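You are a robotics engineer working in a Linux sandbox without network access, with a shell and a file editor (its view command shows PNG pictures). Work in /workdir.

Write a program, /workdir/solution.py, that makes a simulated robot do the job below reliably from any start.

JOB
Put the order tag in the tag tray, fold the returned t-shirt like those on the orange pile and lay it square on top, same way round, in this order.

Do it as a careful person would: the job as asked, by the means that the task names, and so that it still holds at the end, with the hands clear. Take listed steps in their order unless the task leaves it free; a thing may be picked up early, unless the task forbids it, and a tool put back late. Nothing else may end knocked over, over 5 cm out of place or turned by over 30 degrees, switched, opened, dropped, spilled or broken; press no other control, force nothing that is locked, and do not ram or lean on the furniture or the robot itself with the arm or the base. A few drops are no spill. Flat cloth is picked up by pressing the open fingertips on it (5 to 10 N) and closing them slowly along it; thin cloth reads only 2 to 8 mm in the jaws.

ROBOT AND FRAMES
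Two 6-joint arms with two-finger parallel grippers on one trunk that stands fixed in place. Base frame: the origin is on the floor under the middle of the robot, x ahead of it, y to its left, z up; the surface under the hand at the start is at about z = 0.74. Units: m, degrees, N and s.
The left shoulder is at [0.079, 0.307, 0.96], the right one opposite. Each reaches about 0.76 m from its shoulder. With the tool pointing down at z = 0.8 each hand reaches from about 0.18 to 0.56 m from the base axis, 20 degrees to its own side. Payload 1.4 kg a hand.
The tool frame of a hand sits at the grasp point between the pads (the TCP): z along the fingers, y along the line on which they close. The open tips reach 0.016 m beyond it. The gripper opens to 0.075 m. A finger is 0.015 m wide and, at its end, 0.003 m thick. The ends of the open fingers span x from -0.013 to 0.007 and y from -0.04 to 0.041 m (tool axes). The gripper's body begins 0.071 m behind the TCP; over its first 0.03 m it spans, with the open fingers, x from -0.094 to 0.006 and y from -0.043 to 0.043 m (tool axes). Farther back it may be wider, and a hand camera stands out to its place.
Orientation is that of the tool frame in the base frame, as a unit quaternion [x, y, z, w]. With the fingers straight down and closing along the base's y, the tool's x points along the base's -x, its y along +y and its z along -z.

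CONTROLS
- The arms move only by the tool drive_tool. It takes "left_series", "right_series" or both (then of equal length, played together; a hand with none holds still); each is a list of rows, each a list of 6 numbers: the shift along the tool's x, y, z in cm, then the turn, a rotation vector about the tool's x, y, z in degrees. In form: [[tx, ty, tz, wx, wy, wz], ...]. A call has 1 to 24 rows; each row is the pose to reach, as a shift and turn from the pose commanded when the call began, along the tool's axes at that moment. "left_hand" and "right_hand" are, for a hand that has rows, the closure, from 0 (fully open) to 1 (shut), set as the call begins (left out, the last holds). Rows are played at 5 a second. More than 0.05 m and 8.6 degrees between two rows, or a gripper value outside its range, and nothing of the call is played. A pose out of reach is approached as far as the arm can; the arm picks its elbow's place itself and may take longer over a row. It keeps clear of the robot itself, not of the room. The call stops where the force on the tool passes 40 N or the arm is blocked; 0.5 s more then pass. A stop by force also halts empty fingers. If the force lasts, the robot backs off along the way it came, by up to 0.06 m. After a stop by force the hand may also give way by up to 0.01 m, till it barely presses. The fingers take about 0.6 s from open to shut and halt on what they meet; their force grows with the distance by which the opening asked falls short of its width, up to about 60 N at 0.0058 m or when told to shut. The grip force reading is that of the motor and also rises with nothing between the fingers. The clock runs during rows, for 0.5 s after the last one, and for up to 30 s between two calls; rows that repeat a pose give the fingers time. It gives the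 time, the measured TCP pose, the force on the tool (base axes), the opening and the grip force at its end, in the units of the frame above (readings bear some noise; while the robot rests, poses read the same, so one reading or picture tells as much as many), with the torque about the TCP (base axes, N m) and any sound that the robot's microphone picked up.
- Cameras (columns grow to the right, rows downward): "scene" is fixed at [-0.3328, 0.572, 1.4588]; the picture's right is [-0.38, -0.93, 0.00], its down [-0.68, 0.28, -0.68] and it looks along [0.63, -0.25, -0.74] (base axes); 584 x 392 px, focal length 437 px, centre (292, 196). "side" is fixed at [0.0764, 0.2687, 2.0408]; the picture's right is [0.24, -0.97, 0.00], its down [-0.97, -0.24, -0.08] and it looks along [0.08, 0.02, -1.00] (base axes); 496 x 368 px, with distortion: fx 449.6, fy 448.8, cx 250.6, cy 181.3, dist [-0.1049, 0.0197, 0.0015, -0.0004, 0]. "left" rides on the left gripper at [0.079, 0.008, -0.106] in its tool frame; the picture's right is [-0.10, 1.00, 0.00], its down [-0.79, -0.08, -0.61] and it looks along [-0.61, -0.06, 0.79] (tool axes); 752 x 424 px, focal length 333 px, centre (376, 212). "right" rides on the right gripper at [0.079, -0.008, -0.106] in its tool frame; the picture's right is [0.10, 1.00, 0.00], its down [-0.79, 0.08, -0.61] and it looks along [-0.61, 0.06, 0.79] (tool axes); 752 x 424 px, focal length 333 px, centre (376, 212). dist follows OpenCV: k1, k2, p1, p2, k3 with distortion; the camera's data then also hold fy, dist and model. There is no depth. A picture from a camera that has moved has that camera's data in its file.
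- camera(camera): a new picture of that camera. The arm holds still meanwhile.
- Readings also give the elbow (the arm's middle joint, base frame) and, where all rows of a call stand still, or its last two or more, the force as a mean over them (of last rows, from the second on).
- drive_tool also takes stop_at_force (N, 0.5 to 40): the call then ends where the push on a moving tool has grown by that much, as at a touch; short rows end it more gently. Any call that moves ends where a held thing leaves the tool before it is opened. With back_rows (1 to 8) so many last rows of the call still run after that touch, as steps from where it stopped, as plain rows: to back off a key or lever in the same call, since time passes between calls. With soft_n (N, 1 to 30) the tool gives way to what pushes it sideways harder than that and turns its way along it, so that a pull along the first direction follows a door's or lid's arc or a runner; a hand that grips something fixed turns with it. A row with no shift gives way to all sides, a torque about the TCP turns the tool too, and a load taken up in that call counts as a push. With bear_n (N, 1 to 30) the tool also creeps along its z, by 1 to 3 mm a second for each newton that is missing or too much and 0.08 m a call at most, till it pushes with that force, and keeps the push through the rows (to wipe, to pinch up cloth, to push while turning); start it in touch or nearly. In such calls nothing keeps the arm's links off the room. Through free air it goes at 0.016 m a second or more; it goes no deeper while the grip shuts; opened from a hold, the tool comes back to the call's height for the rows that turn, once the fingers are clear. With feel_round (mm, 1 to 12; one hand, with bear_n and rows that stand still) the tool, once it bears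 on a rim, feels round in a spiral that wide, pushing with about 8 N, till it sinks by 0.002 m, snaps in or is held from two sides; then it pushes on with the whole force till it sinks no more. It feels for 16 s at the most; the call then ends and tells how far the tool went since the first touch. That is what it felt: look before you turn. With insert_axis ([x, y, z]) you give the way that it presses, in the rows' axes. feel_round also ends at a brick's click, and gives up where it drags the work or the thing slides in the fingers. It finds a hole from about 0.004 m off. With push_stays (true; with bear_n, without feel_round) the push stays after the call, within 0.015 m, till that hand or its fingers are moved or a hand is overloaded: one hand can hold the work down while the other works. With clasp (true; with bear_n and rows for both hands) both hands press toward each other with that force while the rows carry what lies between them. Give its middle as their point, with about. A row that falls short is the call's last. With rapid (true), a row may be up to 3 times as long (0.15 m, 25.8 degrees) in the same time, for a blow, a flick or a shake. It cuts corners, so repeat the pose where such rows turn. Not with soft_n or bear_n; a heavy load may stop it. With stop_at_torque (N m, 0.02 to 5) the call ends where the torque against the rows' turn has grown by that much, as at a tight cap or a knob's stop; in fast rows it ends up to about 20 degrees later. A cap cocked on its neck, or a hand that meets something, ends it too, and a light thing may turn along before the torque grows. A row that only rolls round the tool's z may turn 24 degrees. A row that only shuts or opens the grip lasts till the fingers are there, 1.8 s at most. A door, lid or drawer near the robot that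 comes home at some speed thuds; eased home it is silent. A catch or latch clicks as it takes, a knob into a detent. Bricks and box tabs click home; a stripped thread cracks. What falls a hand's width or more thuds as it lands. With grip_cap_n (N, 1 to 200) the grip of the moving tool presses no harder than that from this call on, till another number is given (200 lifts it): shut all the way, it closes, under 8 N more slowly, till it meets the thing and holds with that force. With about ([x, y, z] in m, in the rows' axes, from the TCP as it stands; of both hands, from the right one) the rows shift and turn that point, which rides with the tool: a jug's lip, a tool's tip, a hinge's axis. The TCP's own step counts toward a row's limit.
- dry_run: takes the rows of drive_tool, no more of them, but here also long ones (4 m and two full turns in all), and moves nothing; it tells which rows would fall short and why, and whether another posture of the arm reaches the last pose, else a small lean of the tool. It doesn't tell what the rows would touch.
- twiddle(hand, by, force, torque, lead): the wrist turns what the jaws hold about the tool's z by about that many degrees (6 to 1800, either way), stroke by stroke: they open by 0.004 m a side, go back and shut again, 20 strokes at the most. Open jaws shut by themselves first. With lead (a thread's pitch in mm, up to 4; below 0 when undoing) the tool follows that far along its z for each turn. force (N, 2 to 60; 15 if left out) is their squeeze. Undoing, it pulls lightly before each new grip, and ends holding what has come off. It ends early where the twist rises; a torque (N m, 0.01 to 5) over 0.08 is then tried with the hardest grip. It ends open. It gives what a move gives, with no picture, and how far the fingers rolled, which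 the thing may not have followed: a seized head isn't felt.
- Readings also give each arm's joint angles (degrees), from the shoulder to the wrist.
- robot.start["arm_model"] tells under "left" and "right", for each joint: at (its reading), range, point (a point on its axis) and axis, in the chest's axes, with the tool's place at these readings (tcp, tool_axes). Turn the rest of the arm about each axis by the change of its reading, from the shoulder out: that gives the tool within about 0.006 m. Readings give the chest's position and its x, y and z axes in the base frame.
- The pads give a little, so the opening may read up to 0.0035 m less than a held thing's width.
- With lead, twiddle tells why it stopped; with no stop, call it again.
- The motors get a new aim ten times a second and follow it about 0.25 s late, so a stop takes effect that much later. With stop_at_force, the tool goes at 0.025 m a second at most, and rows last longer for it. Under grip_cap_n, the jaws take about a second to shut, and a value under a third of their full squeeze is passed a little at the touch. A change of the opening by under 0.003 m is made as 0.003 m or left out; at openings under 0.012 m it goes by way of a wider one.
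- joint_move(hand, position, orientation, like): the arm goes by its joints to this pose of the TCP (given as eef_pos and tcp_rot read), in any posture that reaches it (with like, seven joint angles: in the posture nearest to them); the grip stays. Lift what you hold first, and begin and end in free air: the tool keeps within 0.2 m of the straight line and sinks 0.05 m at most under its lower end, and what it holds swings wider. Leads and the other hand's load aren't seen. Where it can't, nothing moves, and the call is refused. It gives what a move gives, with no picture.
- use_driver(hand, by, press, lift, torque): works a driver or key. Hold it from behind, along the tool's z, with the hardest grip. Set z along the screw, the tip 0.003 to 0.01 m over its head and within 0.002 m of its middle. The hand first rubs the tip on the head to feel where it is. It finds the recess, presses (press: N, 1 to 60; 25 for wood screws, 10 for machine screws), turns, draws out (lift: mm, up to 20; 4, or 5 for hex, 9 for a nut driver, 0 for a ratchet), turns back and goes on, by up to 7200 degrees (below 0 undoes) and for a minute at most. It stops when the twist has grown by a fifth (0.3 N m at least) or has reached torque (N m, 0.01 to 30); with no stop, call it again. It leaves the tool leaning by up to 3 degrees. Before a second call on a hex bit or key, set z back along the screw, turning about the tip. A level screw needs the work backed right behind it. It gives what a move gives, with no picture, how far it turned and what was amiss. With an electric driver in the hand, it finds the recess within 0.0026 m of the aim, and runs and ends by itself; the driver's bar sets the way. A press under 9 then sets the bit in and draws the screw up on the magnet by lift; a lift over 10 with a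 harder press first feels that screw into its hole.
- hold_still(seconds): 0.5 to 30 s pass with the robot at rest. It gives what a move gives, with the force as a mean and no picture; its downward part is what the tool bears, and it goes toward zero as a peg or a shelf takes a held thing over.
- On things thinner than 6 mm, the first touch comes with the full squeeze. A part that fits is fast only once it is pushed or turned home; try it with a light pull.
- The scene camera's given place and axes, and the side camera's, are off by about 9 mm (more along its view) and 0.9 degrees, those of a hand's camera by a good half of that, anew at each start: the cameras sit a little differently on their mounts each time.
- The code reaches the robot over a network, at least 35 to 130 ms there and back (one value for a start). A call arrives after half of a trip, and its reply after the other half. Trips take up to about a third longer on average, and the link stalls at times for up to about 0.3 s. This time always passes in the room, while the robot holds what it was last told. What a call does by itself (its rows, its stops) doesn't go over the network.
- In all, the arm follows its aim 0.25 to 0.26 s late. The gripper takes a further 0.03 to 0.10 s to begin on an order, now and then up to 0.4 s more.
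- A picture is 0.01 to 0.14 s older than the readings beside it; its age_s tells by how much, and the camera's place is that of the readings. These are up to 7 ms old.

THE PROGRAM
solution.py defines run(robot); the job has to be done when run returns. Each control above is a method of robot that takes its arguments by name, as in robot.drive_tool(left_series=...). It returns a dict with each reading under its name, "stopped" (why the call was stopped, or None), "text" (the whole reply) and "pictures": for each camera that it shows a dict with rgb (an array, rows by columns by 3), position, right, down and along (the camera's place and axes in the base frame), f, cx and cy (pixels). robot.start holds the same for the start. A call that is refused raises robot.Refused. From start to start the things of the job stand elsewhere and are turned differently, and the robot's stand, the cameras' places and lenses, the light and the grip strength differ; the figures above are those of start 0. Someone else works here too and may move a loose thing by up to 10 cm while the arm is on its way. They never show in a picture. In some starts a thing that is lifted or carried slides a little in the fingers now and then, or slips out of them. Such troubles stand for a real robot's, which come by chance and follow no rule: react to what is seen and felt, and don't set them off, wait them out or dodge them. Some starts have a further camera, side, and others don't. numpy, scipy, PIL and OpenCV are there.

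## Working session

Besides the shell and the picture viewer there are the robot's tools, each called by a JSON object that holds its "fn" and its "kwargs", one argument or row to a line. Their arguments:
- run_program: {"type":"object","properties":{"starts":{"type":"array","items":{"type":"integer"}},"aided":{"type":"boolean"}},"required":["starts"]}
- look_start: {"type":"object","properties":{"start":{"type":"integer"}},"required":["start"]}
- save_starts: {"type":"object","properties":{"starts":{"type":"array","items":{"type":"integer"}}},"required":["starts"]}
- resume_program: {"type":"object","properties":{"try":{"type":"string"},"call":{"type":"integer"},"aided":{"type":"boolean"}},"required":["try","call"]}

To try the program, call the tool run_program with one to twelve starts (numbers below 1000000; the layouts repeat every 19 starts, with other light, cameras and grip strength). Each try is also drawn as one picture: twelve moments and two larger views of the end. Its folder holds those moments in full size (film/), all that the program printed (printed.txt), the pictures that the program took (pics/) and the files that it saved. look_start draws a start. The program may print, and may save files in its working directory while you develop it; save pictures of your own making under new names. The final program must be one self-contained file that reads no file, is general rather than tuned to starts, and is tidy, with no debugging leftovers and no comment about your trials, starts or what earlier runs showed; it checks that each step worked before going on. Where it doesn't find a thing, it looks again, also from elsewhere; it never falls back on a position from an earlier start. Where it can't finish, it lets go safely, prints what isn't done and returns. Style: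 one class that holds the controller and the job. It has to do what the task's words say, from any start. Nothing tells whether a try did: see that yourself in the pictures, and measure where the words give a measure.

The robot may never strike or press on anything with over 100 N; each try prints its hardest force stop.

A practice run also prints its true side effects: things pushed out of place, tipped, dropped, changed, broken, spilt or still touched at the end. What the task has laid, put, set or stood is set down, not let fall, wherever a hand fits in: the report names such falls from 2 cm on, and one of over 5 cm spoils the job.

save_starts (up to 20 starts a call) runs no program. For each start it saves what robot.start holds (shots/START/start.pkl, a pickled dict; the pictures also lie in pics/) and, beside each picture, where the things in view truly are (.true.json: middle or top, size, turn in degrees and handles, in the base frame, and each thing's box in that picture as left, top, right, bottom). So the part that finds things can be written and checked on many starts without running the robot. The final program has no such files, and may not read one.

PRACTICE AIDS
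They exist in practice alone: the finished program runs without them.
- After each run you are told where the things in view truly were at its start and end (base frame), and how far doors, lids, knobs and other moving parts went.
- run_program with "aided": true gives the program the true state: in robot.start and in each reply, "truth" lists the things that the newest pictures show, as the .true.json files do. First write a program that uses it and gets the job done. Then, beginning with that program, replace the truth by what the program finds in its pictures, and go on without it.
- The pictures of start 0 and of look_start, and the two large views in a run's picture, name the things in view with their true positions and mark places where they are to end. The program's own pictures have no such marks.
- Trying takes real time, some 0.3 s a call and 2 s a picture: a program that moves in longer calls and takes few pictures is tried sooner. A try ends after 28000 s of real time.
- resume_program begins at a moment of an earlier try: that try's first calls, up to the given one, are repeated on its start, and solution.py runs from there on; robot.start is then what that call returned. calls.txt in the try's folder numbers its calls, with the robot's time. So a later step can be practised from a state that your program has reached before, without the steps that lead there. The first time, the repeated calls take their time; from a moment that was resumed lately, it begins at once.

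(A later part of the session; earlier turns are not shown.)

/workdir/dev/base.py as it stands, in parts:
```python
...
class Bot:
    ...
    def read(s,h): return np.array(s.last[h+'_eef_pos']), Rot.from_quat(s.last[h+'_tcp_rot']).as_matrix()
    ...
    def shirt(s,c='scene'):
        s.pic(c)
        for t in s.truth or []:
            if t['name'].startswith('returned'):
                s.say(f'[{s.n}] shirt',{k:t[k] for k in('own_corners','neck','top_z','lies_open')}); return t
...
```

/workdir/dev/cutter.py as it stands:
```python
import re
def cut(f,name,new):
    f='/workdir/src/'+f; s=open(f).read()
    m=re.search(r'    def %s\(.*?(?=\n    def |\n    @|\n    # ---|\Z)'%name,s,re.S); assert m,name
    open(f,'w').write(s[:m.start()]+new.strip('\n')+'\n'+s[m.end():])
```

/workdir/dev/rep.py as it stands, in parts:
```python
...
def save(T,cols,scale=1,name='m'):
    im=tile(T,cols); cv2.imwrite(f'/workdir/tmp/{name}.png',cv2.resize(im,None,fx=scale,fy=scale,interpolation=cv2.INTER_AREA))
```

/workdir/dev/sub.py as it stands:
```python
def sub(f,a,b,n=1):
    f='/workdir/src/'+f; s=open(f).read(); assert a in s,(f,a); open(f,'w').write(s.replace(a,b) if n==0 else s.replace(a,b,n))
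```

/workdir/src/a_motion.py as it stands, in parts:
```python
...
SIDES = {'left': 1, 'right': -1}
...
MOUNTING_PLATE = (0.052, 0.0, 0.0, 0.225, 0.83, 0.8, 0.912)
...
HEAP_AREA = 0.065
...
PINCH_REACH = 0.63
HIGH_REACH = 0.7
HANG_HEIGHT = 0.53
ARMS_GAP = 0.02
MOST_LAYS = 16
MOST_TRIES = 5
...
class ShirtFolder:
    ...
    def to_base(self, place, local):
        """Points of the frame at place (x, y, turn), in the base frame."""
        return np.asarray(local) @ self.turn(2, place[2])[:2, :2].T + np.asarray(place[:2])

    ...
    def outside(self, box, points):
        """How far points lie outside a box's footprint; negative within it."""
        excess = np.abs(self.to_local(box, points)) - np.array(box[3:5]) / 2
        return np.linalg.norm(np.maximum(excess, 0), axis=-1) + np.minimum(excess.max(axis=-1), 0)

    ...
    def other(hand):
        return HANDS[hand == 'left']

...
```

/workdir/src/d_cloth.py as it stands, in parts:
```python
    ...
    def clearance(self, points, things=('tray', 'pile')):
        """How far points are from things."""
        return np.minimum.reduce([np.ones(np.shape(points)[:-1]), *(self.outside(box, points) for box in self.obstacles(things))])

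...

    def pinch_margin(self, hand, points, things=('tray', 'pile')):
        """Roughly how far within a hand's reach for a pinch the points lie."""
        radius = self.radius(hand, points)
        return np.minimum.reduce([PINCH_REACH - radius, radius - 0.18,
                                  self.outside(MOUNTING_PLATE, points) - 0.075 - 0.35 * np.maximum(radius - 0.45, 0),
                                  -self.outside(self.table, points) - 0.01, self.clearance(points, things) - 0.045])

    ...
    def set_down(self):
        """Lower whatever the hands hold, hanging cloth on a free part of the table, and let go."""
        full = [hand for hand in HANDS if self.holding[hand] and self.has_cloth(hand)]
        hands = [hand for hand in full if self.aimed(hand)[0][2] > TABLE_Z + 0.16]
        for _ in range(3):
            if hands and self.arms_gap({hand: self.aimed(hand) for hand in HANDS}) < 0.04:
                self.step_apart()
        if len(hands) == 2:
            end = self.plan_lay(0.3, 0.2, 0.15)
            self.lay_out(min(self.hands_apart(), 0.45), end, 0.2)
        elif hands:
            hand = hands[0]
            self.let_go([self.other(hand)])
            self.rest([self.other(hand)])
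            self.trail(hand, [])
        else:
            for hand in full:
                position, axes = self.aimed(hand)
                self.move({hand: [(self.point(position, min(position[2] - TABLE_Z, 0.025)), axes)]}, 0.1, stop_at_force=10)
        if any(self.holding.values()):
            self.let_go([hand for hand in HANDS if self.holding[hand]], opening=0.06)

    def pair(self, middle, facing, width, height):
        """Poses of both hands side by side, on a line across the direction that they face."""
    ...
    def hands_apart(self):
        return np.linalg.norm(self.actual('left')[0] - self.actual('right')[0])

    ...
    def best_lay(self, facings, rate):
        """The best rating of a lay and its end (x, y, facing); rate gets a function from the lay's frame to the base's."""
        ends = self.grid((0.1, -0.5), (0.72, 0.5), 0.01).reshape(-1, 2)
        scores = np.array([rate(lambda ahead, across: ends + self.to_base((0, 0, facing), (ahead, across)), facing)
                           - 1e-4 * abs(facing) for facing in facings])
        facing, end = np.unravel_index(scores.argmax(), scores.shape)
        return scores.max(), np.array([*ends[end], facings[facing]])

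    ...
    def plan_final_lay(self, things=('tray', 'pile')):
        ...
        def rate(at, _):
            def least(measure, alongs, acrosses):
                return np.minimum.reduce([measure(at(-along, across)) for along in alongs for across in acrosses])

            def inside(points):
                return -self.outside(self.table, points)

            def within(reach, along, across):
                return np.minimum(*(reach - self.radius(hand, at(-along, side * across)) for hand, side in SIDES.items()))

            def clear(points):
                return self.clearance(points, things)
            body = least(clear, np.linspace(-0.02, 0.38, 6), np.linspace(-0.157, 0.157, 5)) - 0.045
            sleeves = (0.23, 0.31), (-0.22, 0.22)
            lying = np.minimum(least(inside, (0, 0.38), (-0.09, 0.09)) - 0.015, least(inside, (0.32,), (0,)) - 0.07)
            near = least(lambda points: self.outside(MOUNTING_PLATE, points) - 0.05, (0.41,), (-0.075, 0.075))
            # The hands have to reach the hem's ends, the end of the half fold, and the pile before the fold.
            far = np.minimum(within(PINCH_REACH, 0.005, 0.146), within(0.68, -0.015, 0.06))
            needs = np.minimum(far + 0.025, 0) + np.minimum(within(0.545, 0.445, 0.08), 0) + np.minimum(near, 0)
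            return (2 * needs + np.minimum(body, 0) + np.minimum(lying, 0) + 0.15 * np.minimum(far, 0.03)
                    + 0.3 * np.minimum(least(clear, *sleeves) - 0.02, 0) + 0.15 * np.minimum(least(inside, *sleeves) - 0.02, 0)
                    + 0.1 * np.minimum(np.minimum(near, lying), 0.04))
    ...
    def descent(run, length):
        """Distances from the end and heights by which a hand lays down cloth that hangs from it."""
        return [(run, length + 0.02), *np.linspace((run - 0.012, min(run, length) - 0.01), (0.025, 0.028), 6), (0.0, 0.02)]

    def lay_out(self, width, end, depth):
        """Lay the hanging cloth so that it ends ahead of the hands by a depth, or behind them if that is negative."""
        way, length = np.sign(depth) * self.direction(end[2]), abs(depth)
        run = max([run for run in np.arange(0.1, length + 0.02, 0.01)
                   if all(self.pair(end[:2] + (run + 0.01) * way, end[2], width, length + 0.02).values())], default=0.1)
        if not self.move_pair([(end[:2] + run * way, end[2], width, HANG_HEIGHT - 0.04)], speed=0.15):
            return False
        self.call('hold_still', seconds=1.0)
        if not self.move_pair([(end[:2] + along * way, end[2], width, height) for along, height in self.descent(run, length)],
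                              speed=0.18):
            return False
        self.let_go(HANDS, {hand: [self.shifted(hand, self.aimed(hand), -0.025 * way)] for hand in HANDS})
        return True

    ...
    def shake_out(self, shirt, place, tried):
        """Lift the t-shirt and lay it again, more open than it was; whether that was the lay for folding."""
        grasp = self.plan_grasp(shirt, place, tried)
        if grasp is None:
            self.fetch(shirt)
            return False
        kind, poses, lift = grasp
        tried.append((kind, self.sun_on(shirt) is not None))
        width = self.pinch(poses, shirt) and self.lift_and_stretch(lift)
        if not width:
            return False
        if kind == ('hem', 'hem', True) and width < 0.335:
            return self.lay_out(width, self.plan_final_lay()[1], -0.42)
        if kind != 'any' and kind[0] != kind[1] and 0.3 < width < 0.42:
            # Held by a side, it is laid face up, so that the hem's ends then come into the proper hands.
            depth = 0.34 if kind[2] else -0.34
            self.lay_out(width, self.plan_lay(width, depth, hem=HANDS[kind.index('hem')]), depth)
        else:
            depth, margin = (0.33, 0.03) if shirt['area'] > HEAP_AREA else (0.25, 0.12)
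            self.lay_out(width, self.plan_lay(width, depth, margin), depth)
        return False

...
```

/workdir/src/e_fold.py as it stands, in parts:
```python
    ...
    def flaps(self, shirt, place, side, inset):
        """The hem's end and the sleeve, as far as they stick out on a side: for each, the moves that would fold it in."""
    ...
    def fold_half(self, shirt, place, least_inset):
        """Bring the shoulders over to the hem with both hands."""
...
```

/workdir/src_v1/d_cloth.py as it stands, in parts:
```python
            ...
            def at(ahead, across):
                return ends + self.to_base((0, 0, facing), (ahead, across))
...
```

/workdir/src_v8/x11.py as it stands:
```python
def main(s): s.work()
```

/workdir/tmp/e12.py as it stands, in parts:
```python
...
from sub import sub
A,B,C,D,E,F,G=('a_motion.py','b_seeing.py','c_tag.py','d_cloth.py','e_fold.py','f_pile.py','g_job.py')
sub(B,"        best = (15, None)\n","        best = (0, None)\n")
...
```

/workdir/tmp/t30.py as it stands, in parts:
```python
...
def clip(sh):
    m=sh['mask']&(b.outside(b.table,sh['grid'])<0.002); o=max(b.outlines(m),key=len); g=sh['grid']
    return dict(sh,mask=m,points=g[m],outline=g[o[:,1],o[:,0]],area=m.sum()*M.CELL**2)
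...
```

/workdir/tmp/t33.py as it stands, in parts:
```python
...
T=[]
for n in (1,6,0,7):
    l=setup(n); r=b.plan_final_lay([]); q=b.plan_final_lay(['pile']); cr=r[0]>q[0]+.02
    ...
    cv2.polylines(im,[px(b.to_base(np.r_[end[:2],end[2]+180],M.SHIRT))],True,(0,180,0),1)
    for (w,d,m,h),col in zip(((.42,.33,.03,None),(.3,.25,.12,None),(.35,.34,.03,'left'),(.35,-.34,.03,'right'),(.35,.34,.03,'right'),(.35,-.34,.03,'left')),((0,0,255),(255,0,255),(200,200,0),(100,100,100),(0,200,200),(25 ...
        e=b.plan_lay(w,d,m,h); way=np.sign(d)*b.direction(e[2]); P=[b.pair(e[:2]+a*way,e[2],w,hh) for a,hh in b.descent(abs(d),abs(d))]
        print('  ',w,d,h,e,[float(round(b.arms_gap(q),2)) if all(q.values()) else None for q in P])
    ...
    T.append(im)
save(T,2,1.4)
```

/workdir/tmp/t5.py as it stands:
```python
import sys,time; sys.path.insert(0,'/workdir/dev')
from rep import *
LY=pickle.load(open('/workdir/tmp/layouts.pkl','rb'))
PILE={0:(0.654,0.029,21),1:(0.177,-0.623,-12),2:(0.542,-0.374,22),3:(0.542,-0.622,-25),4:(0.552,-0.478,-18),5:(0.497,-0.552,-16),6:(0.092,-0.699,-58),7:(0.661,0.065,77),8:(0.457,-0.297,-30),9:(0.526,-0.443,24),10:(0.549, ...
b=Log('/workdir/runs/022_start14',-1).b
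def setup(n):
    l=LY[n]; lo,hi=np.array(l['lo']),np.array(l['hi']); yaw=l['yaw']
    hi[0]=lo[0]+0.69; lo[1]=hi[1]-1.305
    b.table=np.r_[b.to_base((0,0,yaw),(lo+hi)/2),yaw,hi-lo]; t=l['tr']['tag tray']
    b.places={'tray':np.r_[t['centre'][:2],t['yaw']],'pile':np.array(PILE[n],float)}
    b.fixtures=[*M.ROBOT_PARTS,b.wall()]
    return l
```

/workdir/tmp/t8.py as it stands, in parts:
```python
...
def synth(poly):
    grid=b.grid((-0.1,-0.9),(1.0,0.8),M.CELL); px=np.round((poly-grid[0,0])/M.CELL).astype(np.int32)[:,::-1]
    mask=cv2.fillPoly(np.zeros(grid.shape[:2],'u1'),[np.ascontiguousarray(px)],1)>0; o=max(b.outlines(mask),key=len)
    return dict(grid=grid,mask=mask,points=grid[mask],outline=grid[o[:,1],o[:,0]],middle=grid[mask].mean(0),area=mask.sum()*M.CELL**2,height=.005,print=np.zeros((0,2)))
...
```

```bash
cd /workdir/dev && cat ../tmp/t30.py; cat ../tmp/t8.py | head -30; cat ../tmp/t31.py
```

```text
import sys; sys.path.insert(0,'/workdir/tmp')
from t8 import *
def clip(sh):
    m=sh['mask']&(b.outside(b.table,sh['grid'])<0.002); o=max(b.outlines(m),key=len); g=sh['grid']
    return dict(sh,mask=m,points=g[m],outline=g[o[:,1],o[:,0]],area=m.sum()*M.CELL**2)
def chain(end,turns=(0,)):
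    p=np.r_[b.to_base(end,(0.012,0)),end[2]+180]; sh=clip(synth(b.to_base(p,M.SHIRT))); out=[]
    way=-b.direction(end[2]); P=[b.pair(end[:2]+a*way,end[2],0.29,h) for a,h in b.descent(0.42,0.42)]+[b.pair(end[:2]-0.025*way,end[2],0.29,0.02)]
    out.append('lay '+''.join('x' if not all(q.values()) else 'g' if b.arms_gap(q)<0.02 else '.' for q in P))
    def fo(ways,*a):
        out.append(''.join(f"{h[0]}{tl(w[0])}@{b.to_local(p,w[0][0]+0.015*w[0][1][:,2])[0]:.2f} " for h,w in ways.items())); return True
    b.fold_over=fo
    for side in (1,-1):
        fl=b.flaps(sh,p,side,M.FOLD_AT); k=len(out); b.fold_flaps(sh,fl,p[2]-90*side,True); len(out)>k or out.append('NONE')
        if out[-1].count('@')<2:
            out.pop()
            for f in fl: b.fold_flaps(sh,[f],p[2]-90*side,True) or out.append('NONE')
        out.append('|')
    st=synth(b.to_base(p,M.STRIP)); b.fold_half(st,p) or out.append('NOHALF')
    pk=np.r_[b.to_base(p,(0.087,0)),end[2],.215,.186]; ps=synth(b.to_base(pk,np.array([(1,1),(1,-1),(-1,-1),(-1,1)])*[.1075,.093])); keep=b.places['pile']
    for d in turns:
        b.places['pile']=b.place_in(b.place_in(pk,(-.1075,0,d)),(-.1145-.035-.09*abs(np.sin(np.radians(d))),0,0)); w=b.plan_carry(ps,pk)
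        out.append(f"c{d}:{w and [tl(x[-1]) for x in w.values()]} {-b.outside(b.table,b.places['pile']):.2f}")
    b.places['pile']=keep
    return 'area %.3f '%sh['area']+' '.join(out)
if __name__=='__main__':
    n=int(sys.argv[1]); setup(n); s=1 if n in(1,6) else -1; b.places['tray']=np.array([.3,-s*.9,0]); b.places['pile']=np.array([.1,-s*.8,0])
    for e in eval(sys.argv[2]):
        t=time.time(); e=np.array(e,float)*[1,s,s]; print(n,e,chain(e,(0,s*15)),round(time.time()-t),flush=True)
import sys; sys.path.insert(0,'/workdir/tmp')
from t5 import *
def synth(poly):
    grid=b.grid((-0.1,-0.9),(1.0,0.8),M.CELL); px=np.round((poly-grid[0,0])/M.CELL).astype(np.int32)[:,::-1]
    mask=cv2.fillPoly(np.zeros(grid.shape[:2],'u1'),[np.ascontiguousarray(px)],1)>0; o=max(b.outlines(mask),key=len)
    return dict(grid=grid,mask=mask,points=grid[mask],outline=grid[o[:,1],o[:,0]],middle=grid[mask].mean(0),area=mask.sum()*M.CELL**2,height=.005,print=np.zeros((0,2)))
tl=lambda p:round(np.degrees(np.arccos(-p[1][2,2])))
if __name__=='__main__':
  for n in map(int,sys.argv[1:]):
    setup(n); t=time.time(); b.places['tray']=b.parking_place('tray',b.plan_final_lay(['pile'])[1]); end=b.plan_final_lay()[1]; p=np.r_[b.to_base(end,(0.012,0)),end[2]+180]; sh=synth(b.to_base(p,M.SHIRT)); out=[]
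    b.fold_over=lambda ways,*a:out.append(''.join(f"{h[0]}{tl(w[0])}" for h,w in ways.items())) or True
    for side in (1,-1): k=len(out); b.fold_flaps(sh,b.flaps(sh,p,side,M.FOLD_AT),p[2]-90*side,True); len(out)>k or out.append('NONE')
    st=synth(b.to_base(p,M.STRIP)); b.fold_half(st,p) or out.append('NOHALF')
    pk=np.r_[b.to_base(p,(0.085,0)),end[2],.22,.183]; ps=synth(b.to_base(pk,np.array([(1,1),(1,-1),(-1,-1),(-1,1)])*[.11,.0915]))
    legs=[]
    def drag(h,way): legs.append(h[0]+str(max(map(tl,way)))); 
    ps0=b.plan_slide
    def plan(g):
        r=M.ShirtFolder.plan_slide(b,g)
        if r: b.places['pile']=g.copy(); legs.append(np.round(g[:2],2).tolist())
        return r
    b.plan_slide=plan; b.drag_pile=drag; b.track_pile=lambda *a:None; home=b.places['pile'].copy()
    ok=b.slide_pile(np.r_[b.to_base(pk,(-.26,0)),pk[2]],[pk,b.box_of('tray')]); w=b.plan_carry(ps,pk); cnt=[]
    def push(move):
        place=b.places['pile']; contact,normal=b.to_base(place,move[:2]),place[2]+move[2]
        stroke,back=b.to_base((0,0,place[2]),move[3:5]),-0.03*b.direction(normal)
        for hand in sorted(M.HANDS,key=lambda h:-b.push_margin(h,place,move)):
            poses=b.push_poses([contact+back,contact,contact+1.1*stroke],normal,lambda p,q,r:b.reaches(hand,*p) and b.reaches(hand,*q) and b.reaches(hand,*r,['tray']))
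            if poses and b.lean(hand,poses[0][0]+0.09*M.UP,poses[0][1]):
                b.places['pile']=np.r_[b.to_base(place,move[5:7]),place[2]+move[7]]; cnt.append(hand[0]+str(round(100*np.linalg.norm(stroke)))); return True
import sys; sys.path.insert(0,'/workdir/tmp')
from t8 import *
for n in range(19):
    l=setup(n); t=l['tr']['returned t-shirt']; r=b.plan_final_lay([]); q=b.plan_final_lay(['pile'])
    print(n,'%.4f'%r[0],r[1],'%.4f'%q[0],q[1],'tray',b.places['tray'],'->',b.parking_place('tray',r[1] if r[0]>q[0]+.02 else q[1]), 'heap',t['centre'][:2],t.get('size'), b.parking_place('pile',r[1]) if r[0]>q[0]+.02 else '')
```

```bash
cd /workdir/dev && python - <<'E'
s=open('../tmp/t30.py').read()
s=s.replace("(0.012,0)),end[2]+180]","(0.03,0)),end[2]+180]").replace("b.flaps(sh,p,side,M.FOLD_AT)","b.flaps(sh,p,side,.012)")
s=s.replace("st=synth(b.to_base(p,M.STRIP)); b.fold_half(st,p) or out.append('NOHALF')","""st=synth(b.to_base(p,M.STRIP))
    try: b.fold_half(st,p,.018)
    except RuntimeError: out.append('NOHALF')""").replace("(0.087,0)","(0.103,0)")
open('../tmp/t30.py','w').write(s)
E
export OMP_NUM_THREADS=1; E="[(.66,-.14,20),(.645,-.14,20),(.63,-.14,20),(.63,-.12,20),(.61,-.12,25),(.61,-.14,25),(.65,-.12,15),(.64,-.1,15),(.65,-.1,10),(.6,-.12,30),(.62,-.16,25)]"; python ../tmp/t30.py 1 "$E" > ../tmp/o1.txt & python ../tmp/t30.py 6 "$E" > ../tmp/o2.txt; wait; cat ../tmp/o1.txt ../tmp/o2.txt
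```

```text
1 [ 0.66 -0.14 20.  ] area 0.142 lay ........x r36@0.05  r4@0.32  | l36@0.04 r20@0.29  | l28@0.41 r12@0.41  c0:[23, 20] 0.17 c15:None 0.20 10
1 [ 0.645 -0.14  20.   ] area 0.141 lay ......... r36@0.05  r4@0.32  | l36@0.03 r20@0.28  | l28@0.41 r20@0.41  c0:[23, 28] 0.15 c15:None 0.19 7
1 [ 0.63 -0.14 20.  ] area 0.140 lay ......... r36@0.03  r4@0.32  | l36@0.03 r20@0.26  | l28@0.41 r28@0.41  c0:[29, 28] 0.14 c15:None 0.18 6
1 [ 0.63 -0.12 20.  ] area 0.138 lay ......... r36@0.03  r4@0.32  | l36@0.03 r28@0.25  | l4@0.41 r20@0.41  c0:[28, 28] 0.13 c15:None 0.16 5
1 [ 0.61 -0.12 25.  ] area 0.138 lay ......... r36@0.03  r4@0.33  | l36@0.03 r20@0.26  | l36@0.41 r28@0.41  c0:[38, 20] 0.14 c15:None 0.18 8
1 [ 0.61 -0.14 25.  ] area 0.140 lay ......... r36@0.03  r4@0.33  | l36@0.03 r20@0.27  | l36@0.41 r28@0.41  c0:None 0.16 c15:None 0.19 8
1 [ 0.65 -0.12 15.  ] area 0.138 lay ......... r36@0.03  r4@0.32  | l36@0.02 r28@0.25  | l28@0.41 r20@0.40  c0:[22, 28] 0.12 c15:[36, 28] 0.15 7
1 [ 0.64 -0.1  15.  ] area 0.134 lay ......... r36@0.03  r4@0.32  | l36@0.02 r36@0.18  | l4@0.41 r28@0.40  c0:[28, 6] 0.10 c15:[28, 4] 0.13 8
1 [ 0.65 -0.1  10.  ] area 0.132 lay ......... r36@0.02  r4@0.32  | l36@0.02  l36@0.18  | l28@0.38 r12@0.38  c0:[20, 12] 0.08 c15:[28, 4] 0.11 29
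1 [ 0.6  -0.12 30.  ] area 0.139 lay ......... r36@0.02  r4@0.32  | l36@0.03 r12@0.28  | l36@0.39 r4@0.39  c0:[41, 28] 0.16 c15:None 0.20 8
1 [ 0.62 -0.16 25.  ] area 0.142 lay ......... r36@0.03  r4@0.33  | l36@0.03 r4@0.29  | l36@0.41 r4@0.41  c0:None 0.18 c15:None 0.21 7
6 [ 0.66 -0.14 20.  ] area 0.138 lay ........x r36@0.05  r4@0.32  | l36@0.04 r28@0.25  | l28@0.41 r12@0.41  c0:[23, 20] 0.13 c15:None 0.16 11
6 [ 0.645 -0.14  20.   ] area 0.137 lay ......... r36@0.05  r4@0.32  | l36@0.03 r20@0.25  | l28@0.41 r20@0.41  c0:[23, 28] 0.11 c15:None 0.15 7
6 [ 0.63 -0.14 20.  ] area 0.135 lay ......... r36@0.03  r4@0.32  | l36@0.03 r36@0.19  | l28@0.41 r28@0.41  c0:[29, 28] 0.10 c15:None 0.13 7
6 [ 0.63 -0.12 20.  ] area 0.132 lay ......... r36@0.03  r4@0.32  | l36@0.03 r36@0.18  | l4@0.41 r20@0.41  c0:[28, 28] 0.09 c15:None 0.12 7
6 [ 0.61 -0.12 25.  ] area 0.132 lay ......... r36@0.03  r4@0.33  | l36@0.03 r36@0.17  | l36@0.41 r28@0.41  c0:[38, 20] 0.10 c15:None 0.13 8
6 [ 0.61 -0.14 25.  ] area 0.135 lay ......... r36@0.03  r4@0.33  | l36@0.03 r36@0.18  | l36@0.41 r28@0.41  c0:None 0.11 c15:None 0.15 7
6 [ 0.65 -0.12 15.  ] area 0.131 lay ......... r36@0.03  r4@0.32  | l36@0.02  r12@0.18  | l28@0.38 r20@0.38  c0:[22, 28] 0.08 c15:[36, 28] 0.11 32
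6 [ 0.64 -0.1  15.  ] area 0.126 lay ......... r36@0.03  r4@0.32  | l36@0.02  l36@0.16  | NOHALF c0:[28, 6] 0.06 c15:[28, 4] 0.09 36
6 [ 0.65 -0.1  10.  ] area 0.125 lay ......... r36@0.02  r4@0.32  | l36@0.02  l36@0.15  | NOHALF c0:[20, 12] 0.04 c15:[28, 4] 0.07 22
6 [ 0.6  -0.12 30.  ] area 0.134 lay ......... r36@0.02  r4@0.32  | l28@0.03 r36@0.19  | l36@0.39 r4@0.39  c0:[41, 28] 0.12 c15:None 0.16 7
6 [ 0.62 -0.16 25.  ] area 0.138 lay ......... r36@0.03  r4@0.33  | l36@0.03 r4@0.26  | l36@0.41 r4@0.41  c0:None 0.13 c15:None 0.17 5
```

```bash
cd /workdir/dev && python - <<'E'
from sub import sub
from cutter import cut
cut('d_cloth.py','plan_lay','''
    def plan_lay(self, width, depth, margin=0.02, hem=None):
        """Where the hands end that lay cloth ahead of them, or behind them, so that its far tips can be pinched next;
        or the hem's ends, if the hem hangs from a hand."""
        def rate(at, facing):
            room = np.minimum.reduce([self.room(at(ahead, across)) for ahead in np.linspace(0, depth, 5)
                                      for across in np.linspace(-1, 1, 7) * (0.02 + (width + ahead / depth * (0.33 - width)) / 2)])
            ends = {hand: at(0, side * width / 2) for hand, side in SIDES.items()}
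            inside = np.minimum(*(-self.outside(self.table, end) - margin for end in ends.values()))
            reach = np.minimum.reduce([part for hand, side in SIDES.items() for part in (
                self.reach_margin(hand, ends[hand]) + 0.02 * (depth < 0),
                HIGH_REACH - self.radius(hand, at(depth, side * width / 2)))])
            if hem is None:
                wanted = [(hand, depth - 0.02, side * 0.135) for hand, side in SIDES.items()]
            else:
                across = SIDES[hem] * (width / 2 - 0.01)
                wanted = [(hem, max(depth - 0.04, 0), across), (self.other(hem), min(depth + 0.04, 0), across)]
            onward = np.minimum(*(self.pinch_margin(hand, at(ahead, across)) for hand, ahead, across in wanted))
            return (np.minimum(room, 0.03) + np.minimum(inside, 0.0) + 4 * np.minimum(reach, 0.0)
                    + 0.5 * np.minimum(onward, 0.04) + 2 * np.minimum(onward, 0.0) + 5e-4 * SIDES.get(hem, 0) * facing)
        return self.best_lay(np.arange(-30.0, 31.0, 5.0), rate)[1]
''')
cut('d_cloth.py','pinch_margin','''
    def reach_margin(self, hand, points):
        """Roughly how far within a hand's reach points at the table's height lie."""
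        radius = self.radius(hand, points)
        return np.minimum.reduce([PINCH_REACH - radius, radius - 0.18,
                                  self.outside(MOUNTING_PLATE, points) - 0.075 - 0.35 * np.maximum(radius - 0.45, 0)])

    def pinch_margin(self, hand, points):
        return np.minimum.reduce([self.reach_margin(hand, points), -self.outside(self.table, points) - 0.01,
                                  self.clearance(points) - 0.045])
''')
sub('d_cloth.py',"within(0.68, -0.015, 0.06)","within(0.667, -0.015, 0.06)")
sub('d_cloth.py',"""                   if all(self.pair(end[:2] + (run + 0.01) * way, end[2], width, length + 0.02).values())], default=0.1)""",
"""                   if all(pose for height in (length + 0.02, HANG_HEIGHT - 0.04)
                          for pose in self.pair(end[:2] + (run + 0.01) * way, end[2], width, height).values())], default=0.1)""")
sub('d_cloth.py',"""            depth, margin = (0.33, 0.03) if shirt['area'] > HEAP_AREA else (0.25, 0.12)
""","""            depth, margin = (0.33, 0.02) if shirt['area'] > HEAP_AREA else (0.25, 0.1)
            width = min(width, LAY_WIDTH)
""")
sub('d_cloth.py',"""            end = self.plan_lay(0.3, 0.2, 0.15)
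            self.lay_out(min(self.hands_apart(), 0.45), end, 0.2)""","""            width = np.clip(self.hands_apart(), 0.22, 0.3)
            self.lay_out(width, self.plan_lay(width, 0.2, 0.12), 0.2)""")
sub('a_motion.py',"HANG_HEIGHT = 0.53\n","HANG_HEIGHT = 0.53\nLAY_WIDTH = 0.44\n")
s=open('../tmp/t33.py').read()
s=s.replace("(1,6,0,7)","map(int,sys.argv[1:])").replace("(.42,.33,.03,None),(.3,.25,.12,None)","(.44,.33,.02,None),(.4,.25,.1,None)").replace(",.03,'",",.02,'")
s=s.replace("b.descent(abs(d),abs(d))]","[(abs(d),.49)]+b.descent(abs(d),abs(d))+[(-.025,.02)]]").replace("save(T,2,1.4)","save(T,3,1.1)")
open('../tmp/t33.py','w').write(s)
E
grep -n "pinch_margin(" ../src/[a-i]_*.py | cut -c1-170; cd .. && ./mk.sh src/x11.py && cd dev && OMP_NUM_THREADS=1 python ../tmp/t33.py 1 6 0 7 3 17;  OMP_NUM_THREADS=1 python ../tmp/t31.py | cut -c1-130
```

```text
../src/d_cloth.py:159:    def pinch_margin(self, hand, points):
../src/d_cloth.py:383:            onward = np.minimum(*(self.pinch_margin(hand, at(ahead, across)) for hand, ahead, across in wanted))
../src/d_cloth.py:476:            reach = np.minimum(self.pinch_margin('left', middles + half), self.pinch_margin('right', middles - half))
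../src/d_cloth.py:490:            choices = self.pinch_margin(hand, spot) > 0 and self.pinch_choices(hand, spot, self.azimuth(hand, spot))
1 [ 0.64 -0.11 25.  ] [ 0.44 -0.16] {'tray': array([  0.46,  -0.66, 154.  ]), 'pile': array([  0.177,  -0.623, -12.   ])}
   0.44 0.33 None [ 0.36 -0.34 30.  ] [0.26, 0.26, 0.26, 0.24, 0.22, 0.18, 0.14, 0.15, 0.18, 0.2]
   0.4 0.25 None [ 0.38 -0.37 30.  ] [0.2, 0.21, 0.21, 0.2, 0.17, 0.15, 0.13, 0.12, 0.13, 0.16]
   0.35 0.34 left [ 0.37 -0.32 30.  ] [0.2, 0.21, 0.21, 0.21, 0.2, 0.17, 0.13, 0.13, 0.16, 0.18]
   0.35 -0.34 right [ 0.64 -0.13 -5.  ] [0.25, 0.21, 0.2, 0.19, 0.2, 0.2, 0.21, 0.22, 0.22, None]
   0.35 0.34 right [  0.33  -0.11 -10.  ] [0.26, 0.24, 0.24, 0.23, 0.22, 0.2, 0.19, 0.19, 0.19, 0.19]
   0.35 -0.34 left [ 0.62 -0.19 30.  ] [0.05, 0.07, 0.08, 0.11, 0.13, 0.16, 0.19, 0.19, 0.19, 0.19]
6 [ 0.64 -0.11 25.  ] [ 0.44 -0.2 ] {'tray': array([ 0.46, -0.66, 47.  ]), 'pile': array([  0.092,  -0.699, -58.   ])}
   0.44 0.33 None [ 0.36 -0.35 30.  ] [0.25, 0.25, 0.25, 0.23, 0.22, 0.17, 0.15, 0.14, 0.17, 0.2]
   0.4 0.25 None [ 0.4  -0.35 30.  ] [0.21, 0.22, 0.22, 0.21, 0.19, 0.16, 0.14, 0.13, 0.12, 0.14]
   0.35 0.34 left [ 0.37 -0.36 30.  ] [0.19, 0.2, 0.21, 0.2, 0.19, 0.15, 0.12, 0.12, 0.15, 0.17]
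   0.35 -0.34 right [ 0.65 -0.11 -5.  ] [0.25, 0.21, 0.2, 0.19, 0.2, 0.2, 0.21, 0.22, 0.22, None]
   0.35 0.34 right [  0.33  -0.11 -10.  ] [0.26, 0.24, 0.24, 0.23, 0.22, 0.2, 0.19, 0.19, 0.19, 0.19]
   0.35 -0.34 left [ 0.61 -0.24 30.  ] [0.02, 0.04, 0.05, 0.09, 0.11, 0.14, 0.18, 0.2, 0.2, 0.2]
0 [  0.64   0.11 -25.  ] [0.44 0.1 ] {'tray': array([  0.163,   0.573, -45.   ]), 'pile': array([ 0.46,  0.64, 21.  ])}
   0.44 0.33 None [  0.35   0.3  -25.  ] [0.28, 0.29, 0.29, 0.27, 0.25, 0.21, 0.18, 0.18, 0.19, 0.2]
   0.4 0.25 None [  0.39   0.33 -30.  ] [0.22, 0.23, 0.23, 0.22, 0.2, 0.17, 0.14, 0.13, 0.12, 0.15]
   0.35 0.34 left [ 0.33  0.11 10.  ] [0.26, 0.24, 0.24, 0.23, 0.22, 0.2, 0.19, 0.19, 0.19, 0.19]
   0.35 -0.34 right [  0.62   0.11 -30.  ] [0.11, 0.11, 0.12, 0.13, 0.15, 0.18, 0.18, 0.18, 0.18, None]
   0.35 0.34 right [  0.37   0.25 -30.  ] [0.21, 0.22, 0.21, 0.2, 0.19, 0.18, 0.15, 0.15, 0.16, 0.16]
   0.35 -0.34 left [0.64 0.13 5.  ] [0.25, 0.21, 0.2, 0.2, 0.2, 0.2, 0.21, 0.22, 0.22, None]
7 [  0.64   0.11 -25.  ] [0.44 0.12] {'tray': array([  0.163,   0.573, -45.   ]), 'pile': array([ 0.44,  0.68, 77.  ])}
   0.44 0.33 None [  0.34   0.33 -25.  ] [0.27, 0.27, 0.27, 0.25, 0.24, 0.2, 0.17, 0.18, 0.2, 0.22]
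   0.4 0.25 None [  0.41   0.34 -30.  ] [0.21, 0.23, 0.22, 0.21, 0.2, 0.17, 0.15, 0.14, 0.13, 0.11]
   0.35 0.34 left [ 0.33  0.11 10.  ] [0.26, 0.24, 0.24, 0.23, 0.22, 0.2, 0.19, 0.19, 0.19, 0.19]
   0.35 -0.34 right [  0.62   0.14 -30.  ] [0.09, 0.1, 0.11, 0.12, 0.14, 0.18, 0.19, 0.19, 0.19, None]
   0.35 0.34 right [  0.37   0.28 -30.  ] [0.2, 0.21, 0.22, 0.2, 0.19, 0.18, 0.14, 0.14, 0.14, 0.15]
   0.35 -0.34 left [0.64 0.13 5.  ] [0.25, 0.21, 0.2, 0.2, 0.2, 0.2, 0.21, 0.22, 0.22, None]
3 [0.67 0.   0.  ] [0.44 0.  ] {'tray': array([  0.54,   0.42, -90.  ]), 'pile': array([  0.542,  -0.622, -25.   ])}
   0.44 0.33 None [ 0.31  0.04 -5.  ] [0.32, 0.31, 0.31, 0.3, 0.29, 0.28, 0.28, 0.28, 0.28, 0.27]
   0.4 0.25 None [ 0.38 -0.04  0.  ] [0.29, 0.27, 0.27, 0.26, 0.25, 0.24, 0.24, 0.24, 0.24, 0.24]
   0.35 0.34 left [ 0.37 -0.21 20.  ] [0.22, 0.23, 0.23, 0.22, 0.2, 0.2, 0.19, 0.19, 0.19, 0.19]
   0.35 -0.34 right [  0.66  -0.03 -10.  ] [0.25, 0.21, 0.2, 0.19, 0.19, 0.19, 0.2, 0.21, 0.21, None]
   0.35 0.34 right [  0.36   0.03 -15.  ] [0.25, 0.24, 0.23, 0.22, 0.2, 0.19, 0.19, 0.19, 0.19, 0.19]
   0.35 -0.34 left [0.66 0.06 5.  ] [0.25, 0.21, 0.2, 0.19, 0.19, 0.2, 0.2, 0.21, 0.22, 0.22]
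17 [0.64 0.   0.  ] [0.44 0.  ] {'tray': array([  0.4 ,   0.44, -87.  ]), 'pile': array([  0.509,  -0.346, -21.   ])}
   0.44 0.33 None [0.24 0.   0.  ] [0.32, 0.31, 0.3, 0.29, 0.28, 0.28, 0.28, 0.27, 0.25, 0.21]
   0.4 0.25 None [0.28 0.   0.  ] [0.29, 0.26, 0.25, 0.24, 0.24, 0.24, 0.24, 0.24, 0.23, 0.21]
   0.35 0.34 left [ 0.34 -0.05 20.  ] [0.25, 0.23, 0.22, 0.21, 0.19, 0.19, 0.19, 0.19, 0.18, 0.14]
   0.35 -0.34 right [  0.62   0.   -25.  ] [0.23, 0.2, 0.2, 0.19, 0.19, 0.19, 0.19, 0.19, 0.19, None]
   0.35 0.34 right [  0.36   0.16 -30.  ] [0.22, 0.22, 0.21, 0.19, 0.18, 0.18, 0.19, 0.19, 0.15, 0.14]
   0.35 -0.34 left [ 0.63  0.06 15.  ] [0.25, 0.21, 0.2, 0.19, 0.19, 0.19, 0.2, 0.2, 0.21, None]
0 -0.0049 [  0.64   0.11 -25.  ] -0.0936 [  0.63   0.15 -20.  ] tray [  0.163   0.573 -45.   ] -> [  0.163   0.573 -45.   ] heap [
1 -0.0112 [ 0.64 -0.11 25.  ] -0.0112 [ 0.64 -0.11 25.  ] tray [  0.6    -0.139 154.   ] -> [  0.46  -0.66 154.  ] heap [0.317, -0
2 0.0054 [0.64 0.   0.  ] 0.0054 [0.64 0.   0.  ] tray [  0.426   0.266 -46.   ] -> [  0.42   0.44 -46.  ] heap [0.374, -0.103] No
3 -0.0003 [0.67 0.   0.  ] -0.0003 [0.67 0.   0.  ] tray [  0.57   0.19 -90.  ] -> [  0.54   0.42 -90.  ] heap [0.52, -0.23] None 
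4 0.0054 [0.64 0.   0.  ] 0.0054 [0.64 0.   0.  ] tray [  0.52   0.24 -90.  ] -> [  0.52   0.44 -90.  ] heap [0.519, -0.112] None 
5 0.0054 [0.64 0.   0.  ] 0.0054 [0.64 0.   0.  ] tray [ 0.406  0.225 -5.   ] -> [ 0.4   0.36 -5.  ] heap [0.447, -0.23] None 
6 -0.0201 [ 0.64 -0.11 25.  ] -0.0201 [ 0.64 -0.11 25.  ] tray [ 0.611 -0.144 47.   ] -> [ 0.46 -0.66 47.  ] heap [0.305, -0.424] 
7 -0.0076 [  0.64   0.11 -25.  ] -0.1065 [  0.63   0.15 -20.  ] tray [  0.163   0.573 -45.   ] -> [  0.163   0.573 -45.   ] heap [
8 0.0054 [0.64 0.   0.  ] 0.0037 [ 0.63  0.03 -5.  ] tray [   0.456    0.311 -175.   ] -> [   0.46    0.48 -175.  ] heap [0.469, 0
9 0.0010 [0.66 0.   0.  ] 0.0010 [0.66 0.   0.  ] tray [  0.57   0.24 -90.  ] -> [  0.56   0.42 -90.  ] heap [0.564, -0.151] None 
10 0.0052 [0.64 0.   0.  ] 0.0048 [0.63 0.01 0.  ] tray [  0.52   0.34 -90.  ] -> [  0.52   0.44 -90.  ] heap [0.501, 0.033] None 
11 0.0054 [0.64 0.   0.  ] 0.0054 [0.64 0.   0.  ] tray [  0.52   0.14 -90.  ] -> [  0.52   0.44 -90.  ] heap [0.444, -0.234] None
12 0.0054 [0.64 0.   0.  ] 0.0054 [0.64 0.   0.  ] tray [  0.52   0.24 -90.  ] -> [  0.52   0.4  -90.  ] heap [0.477, -0.071] None
13 0.0054 [0.64 0.   0.  ] 0.0054 [0.64 0.   0.  ] tray [  0.52   0.24 -90.  ] -> [  0.52   0.42 -90.  ] heap [0.403, -0.171] None
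14 0.0054 [0.64 0.   0.  ] 0.0054 [0.64 0.   0.  ] tray [  0.52   0.24 -90.  ] -> [  0.52   0.42 -90.  ] heap [0.52, -0.15] None 
15 0.0054 [0.64 0.   0.  ] 0.0054 [0.64 0.   0.  ] tray [  0.47   0.19 -90.  ] -> [  0.46   0.38 -90.  ] heap [0.434, -0.149] None
16 0.0054 [0.64 0.   0.  ] 0.0054 [0.64 0.   0.  ] tray [  0.52   0.24 -90.  ] -> [  0.52   0.44 -90.  ] heap [0.528, -0.106] None
17 0.0054 [0.64 0.   0.  ] 0.0054 [0.64 0.   0.  ] tray [  0.399   0.319 -87.   ] -> [  0.4    0.44 -87.  ] heap [0.462, -0.024] N
18 0.0032 [0.65 0.   0.  ] 0.0032 [0.65 0.   0.  ] tray [   0.514    0.204 -177.   ] -> [   0.52    0.4  -177.  ] heap [0.466, -0.
```

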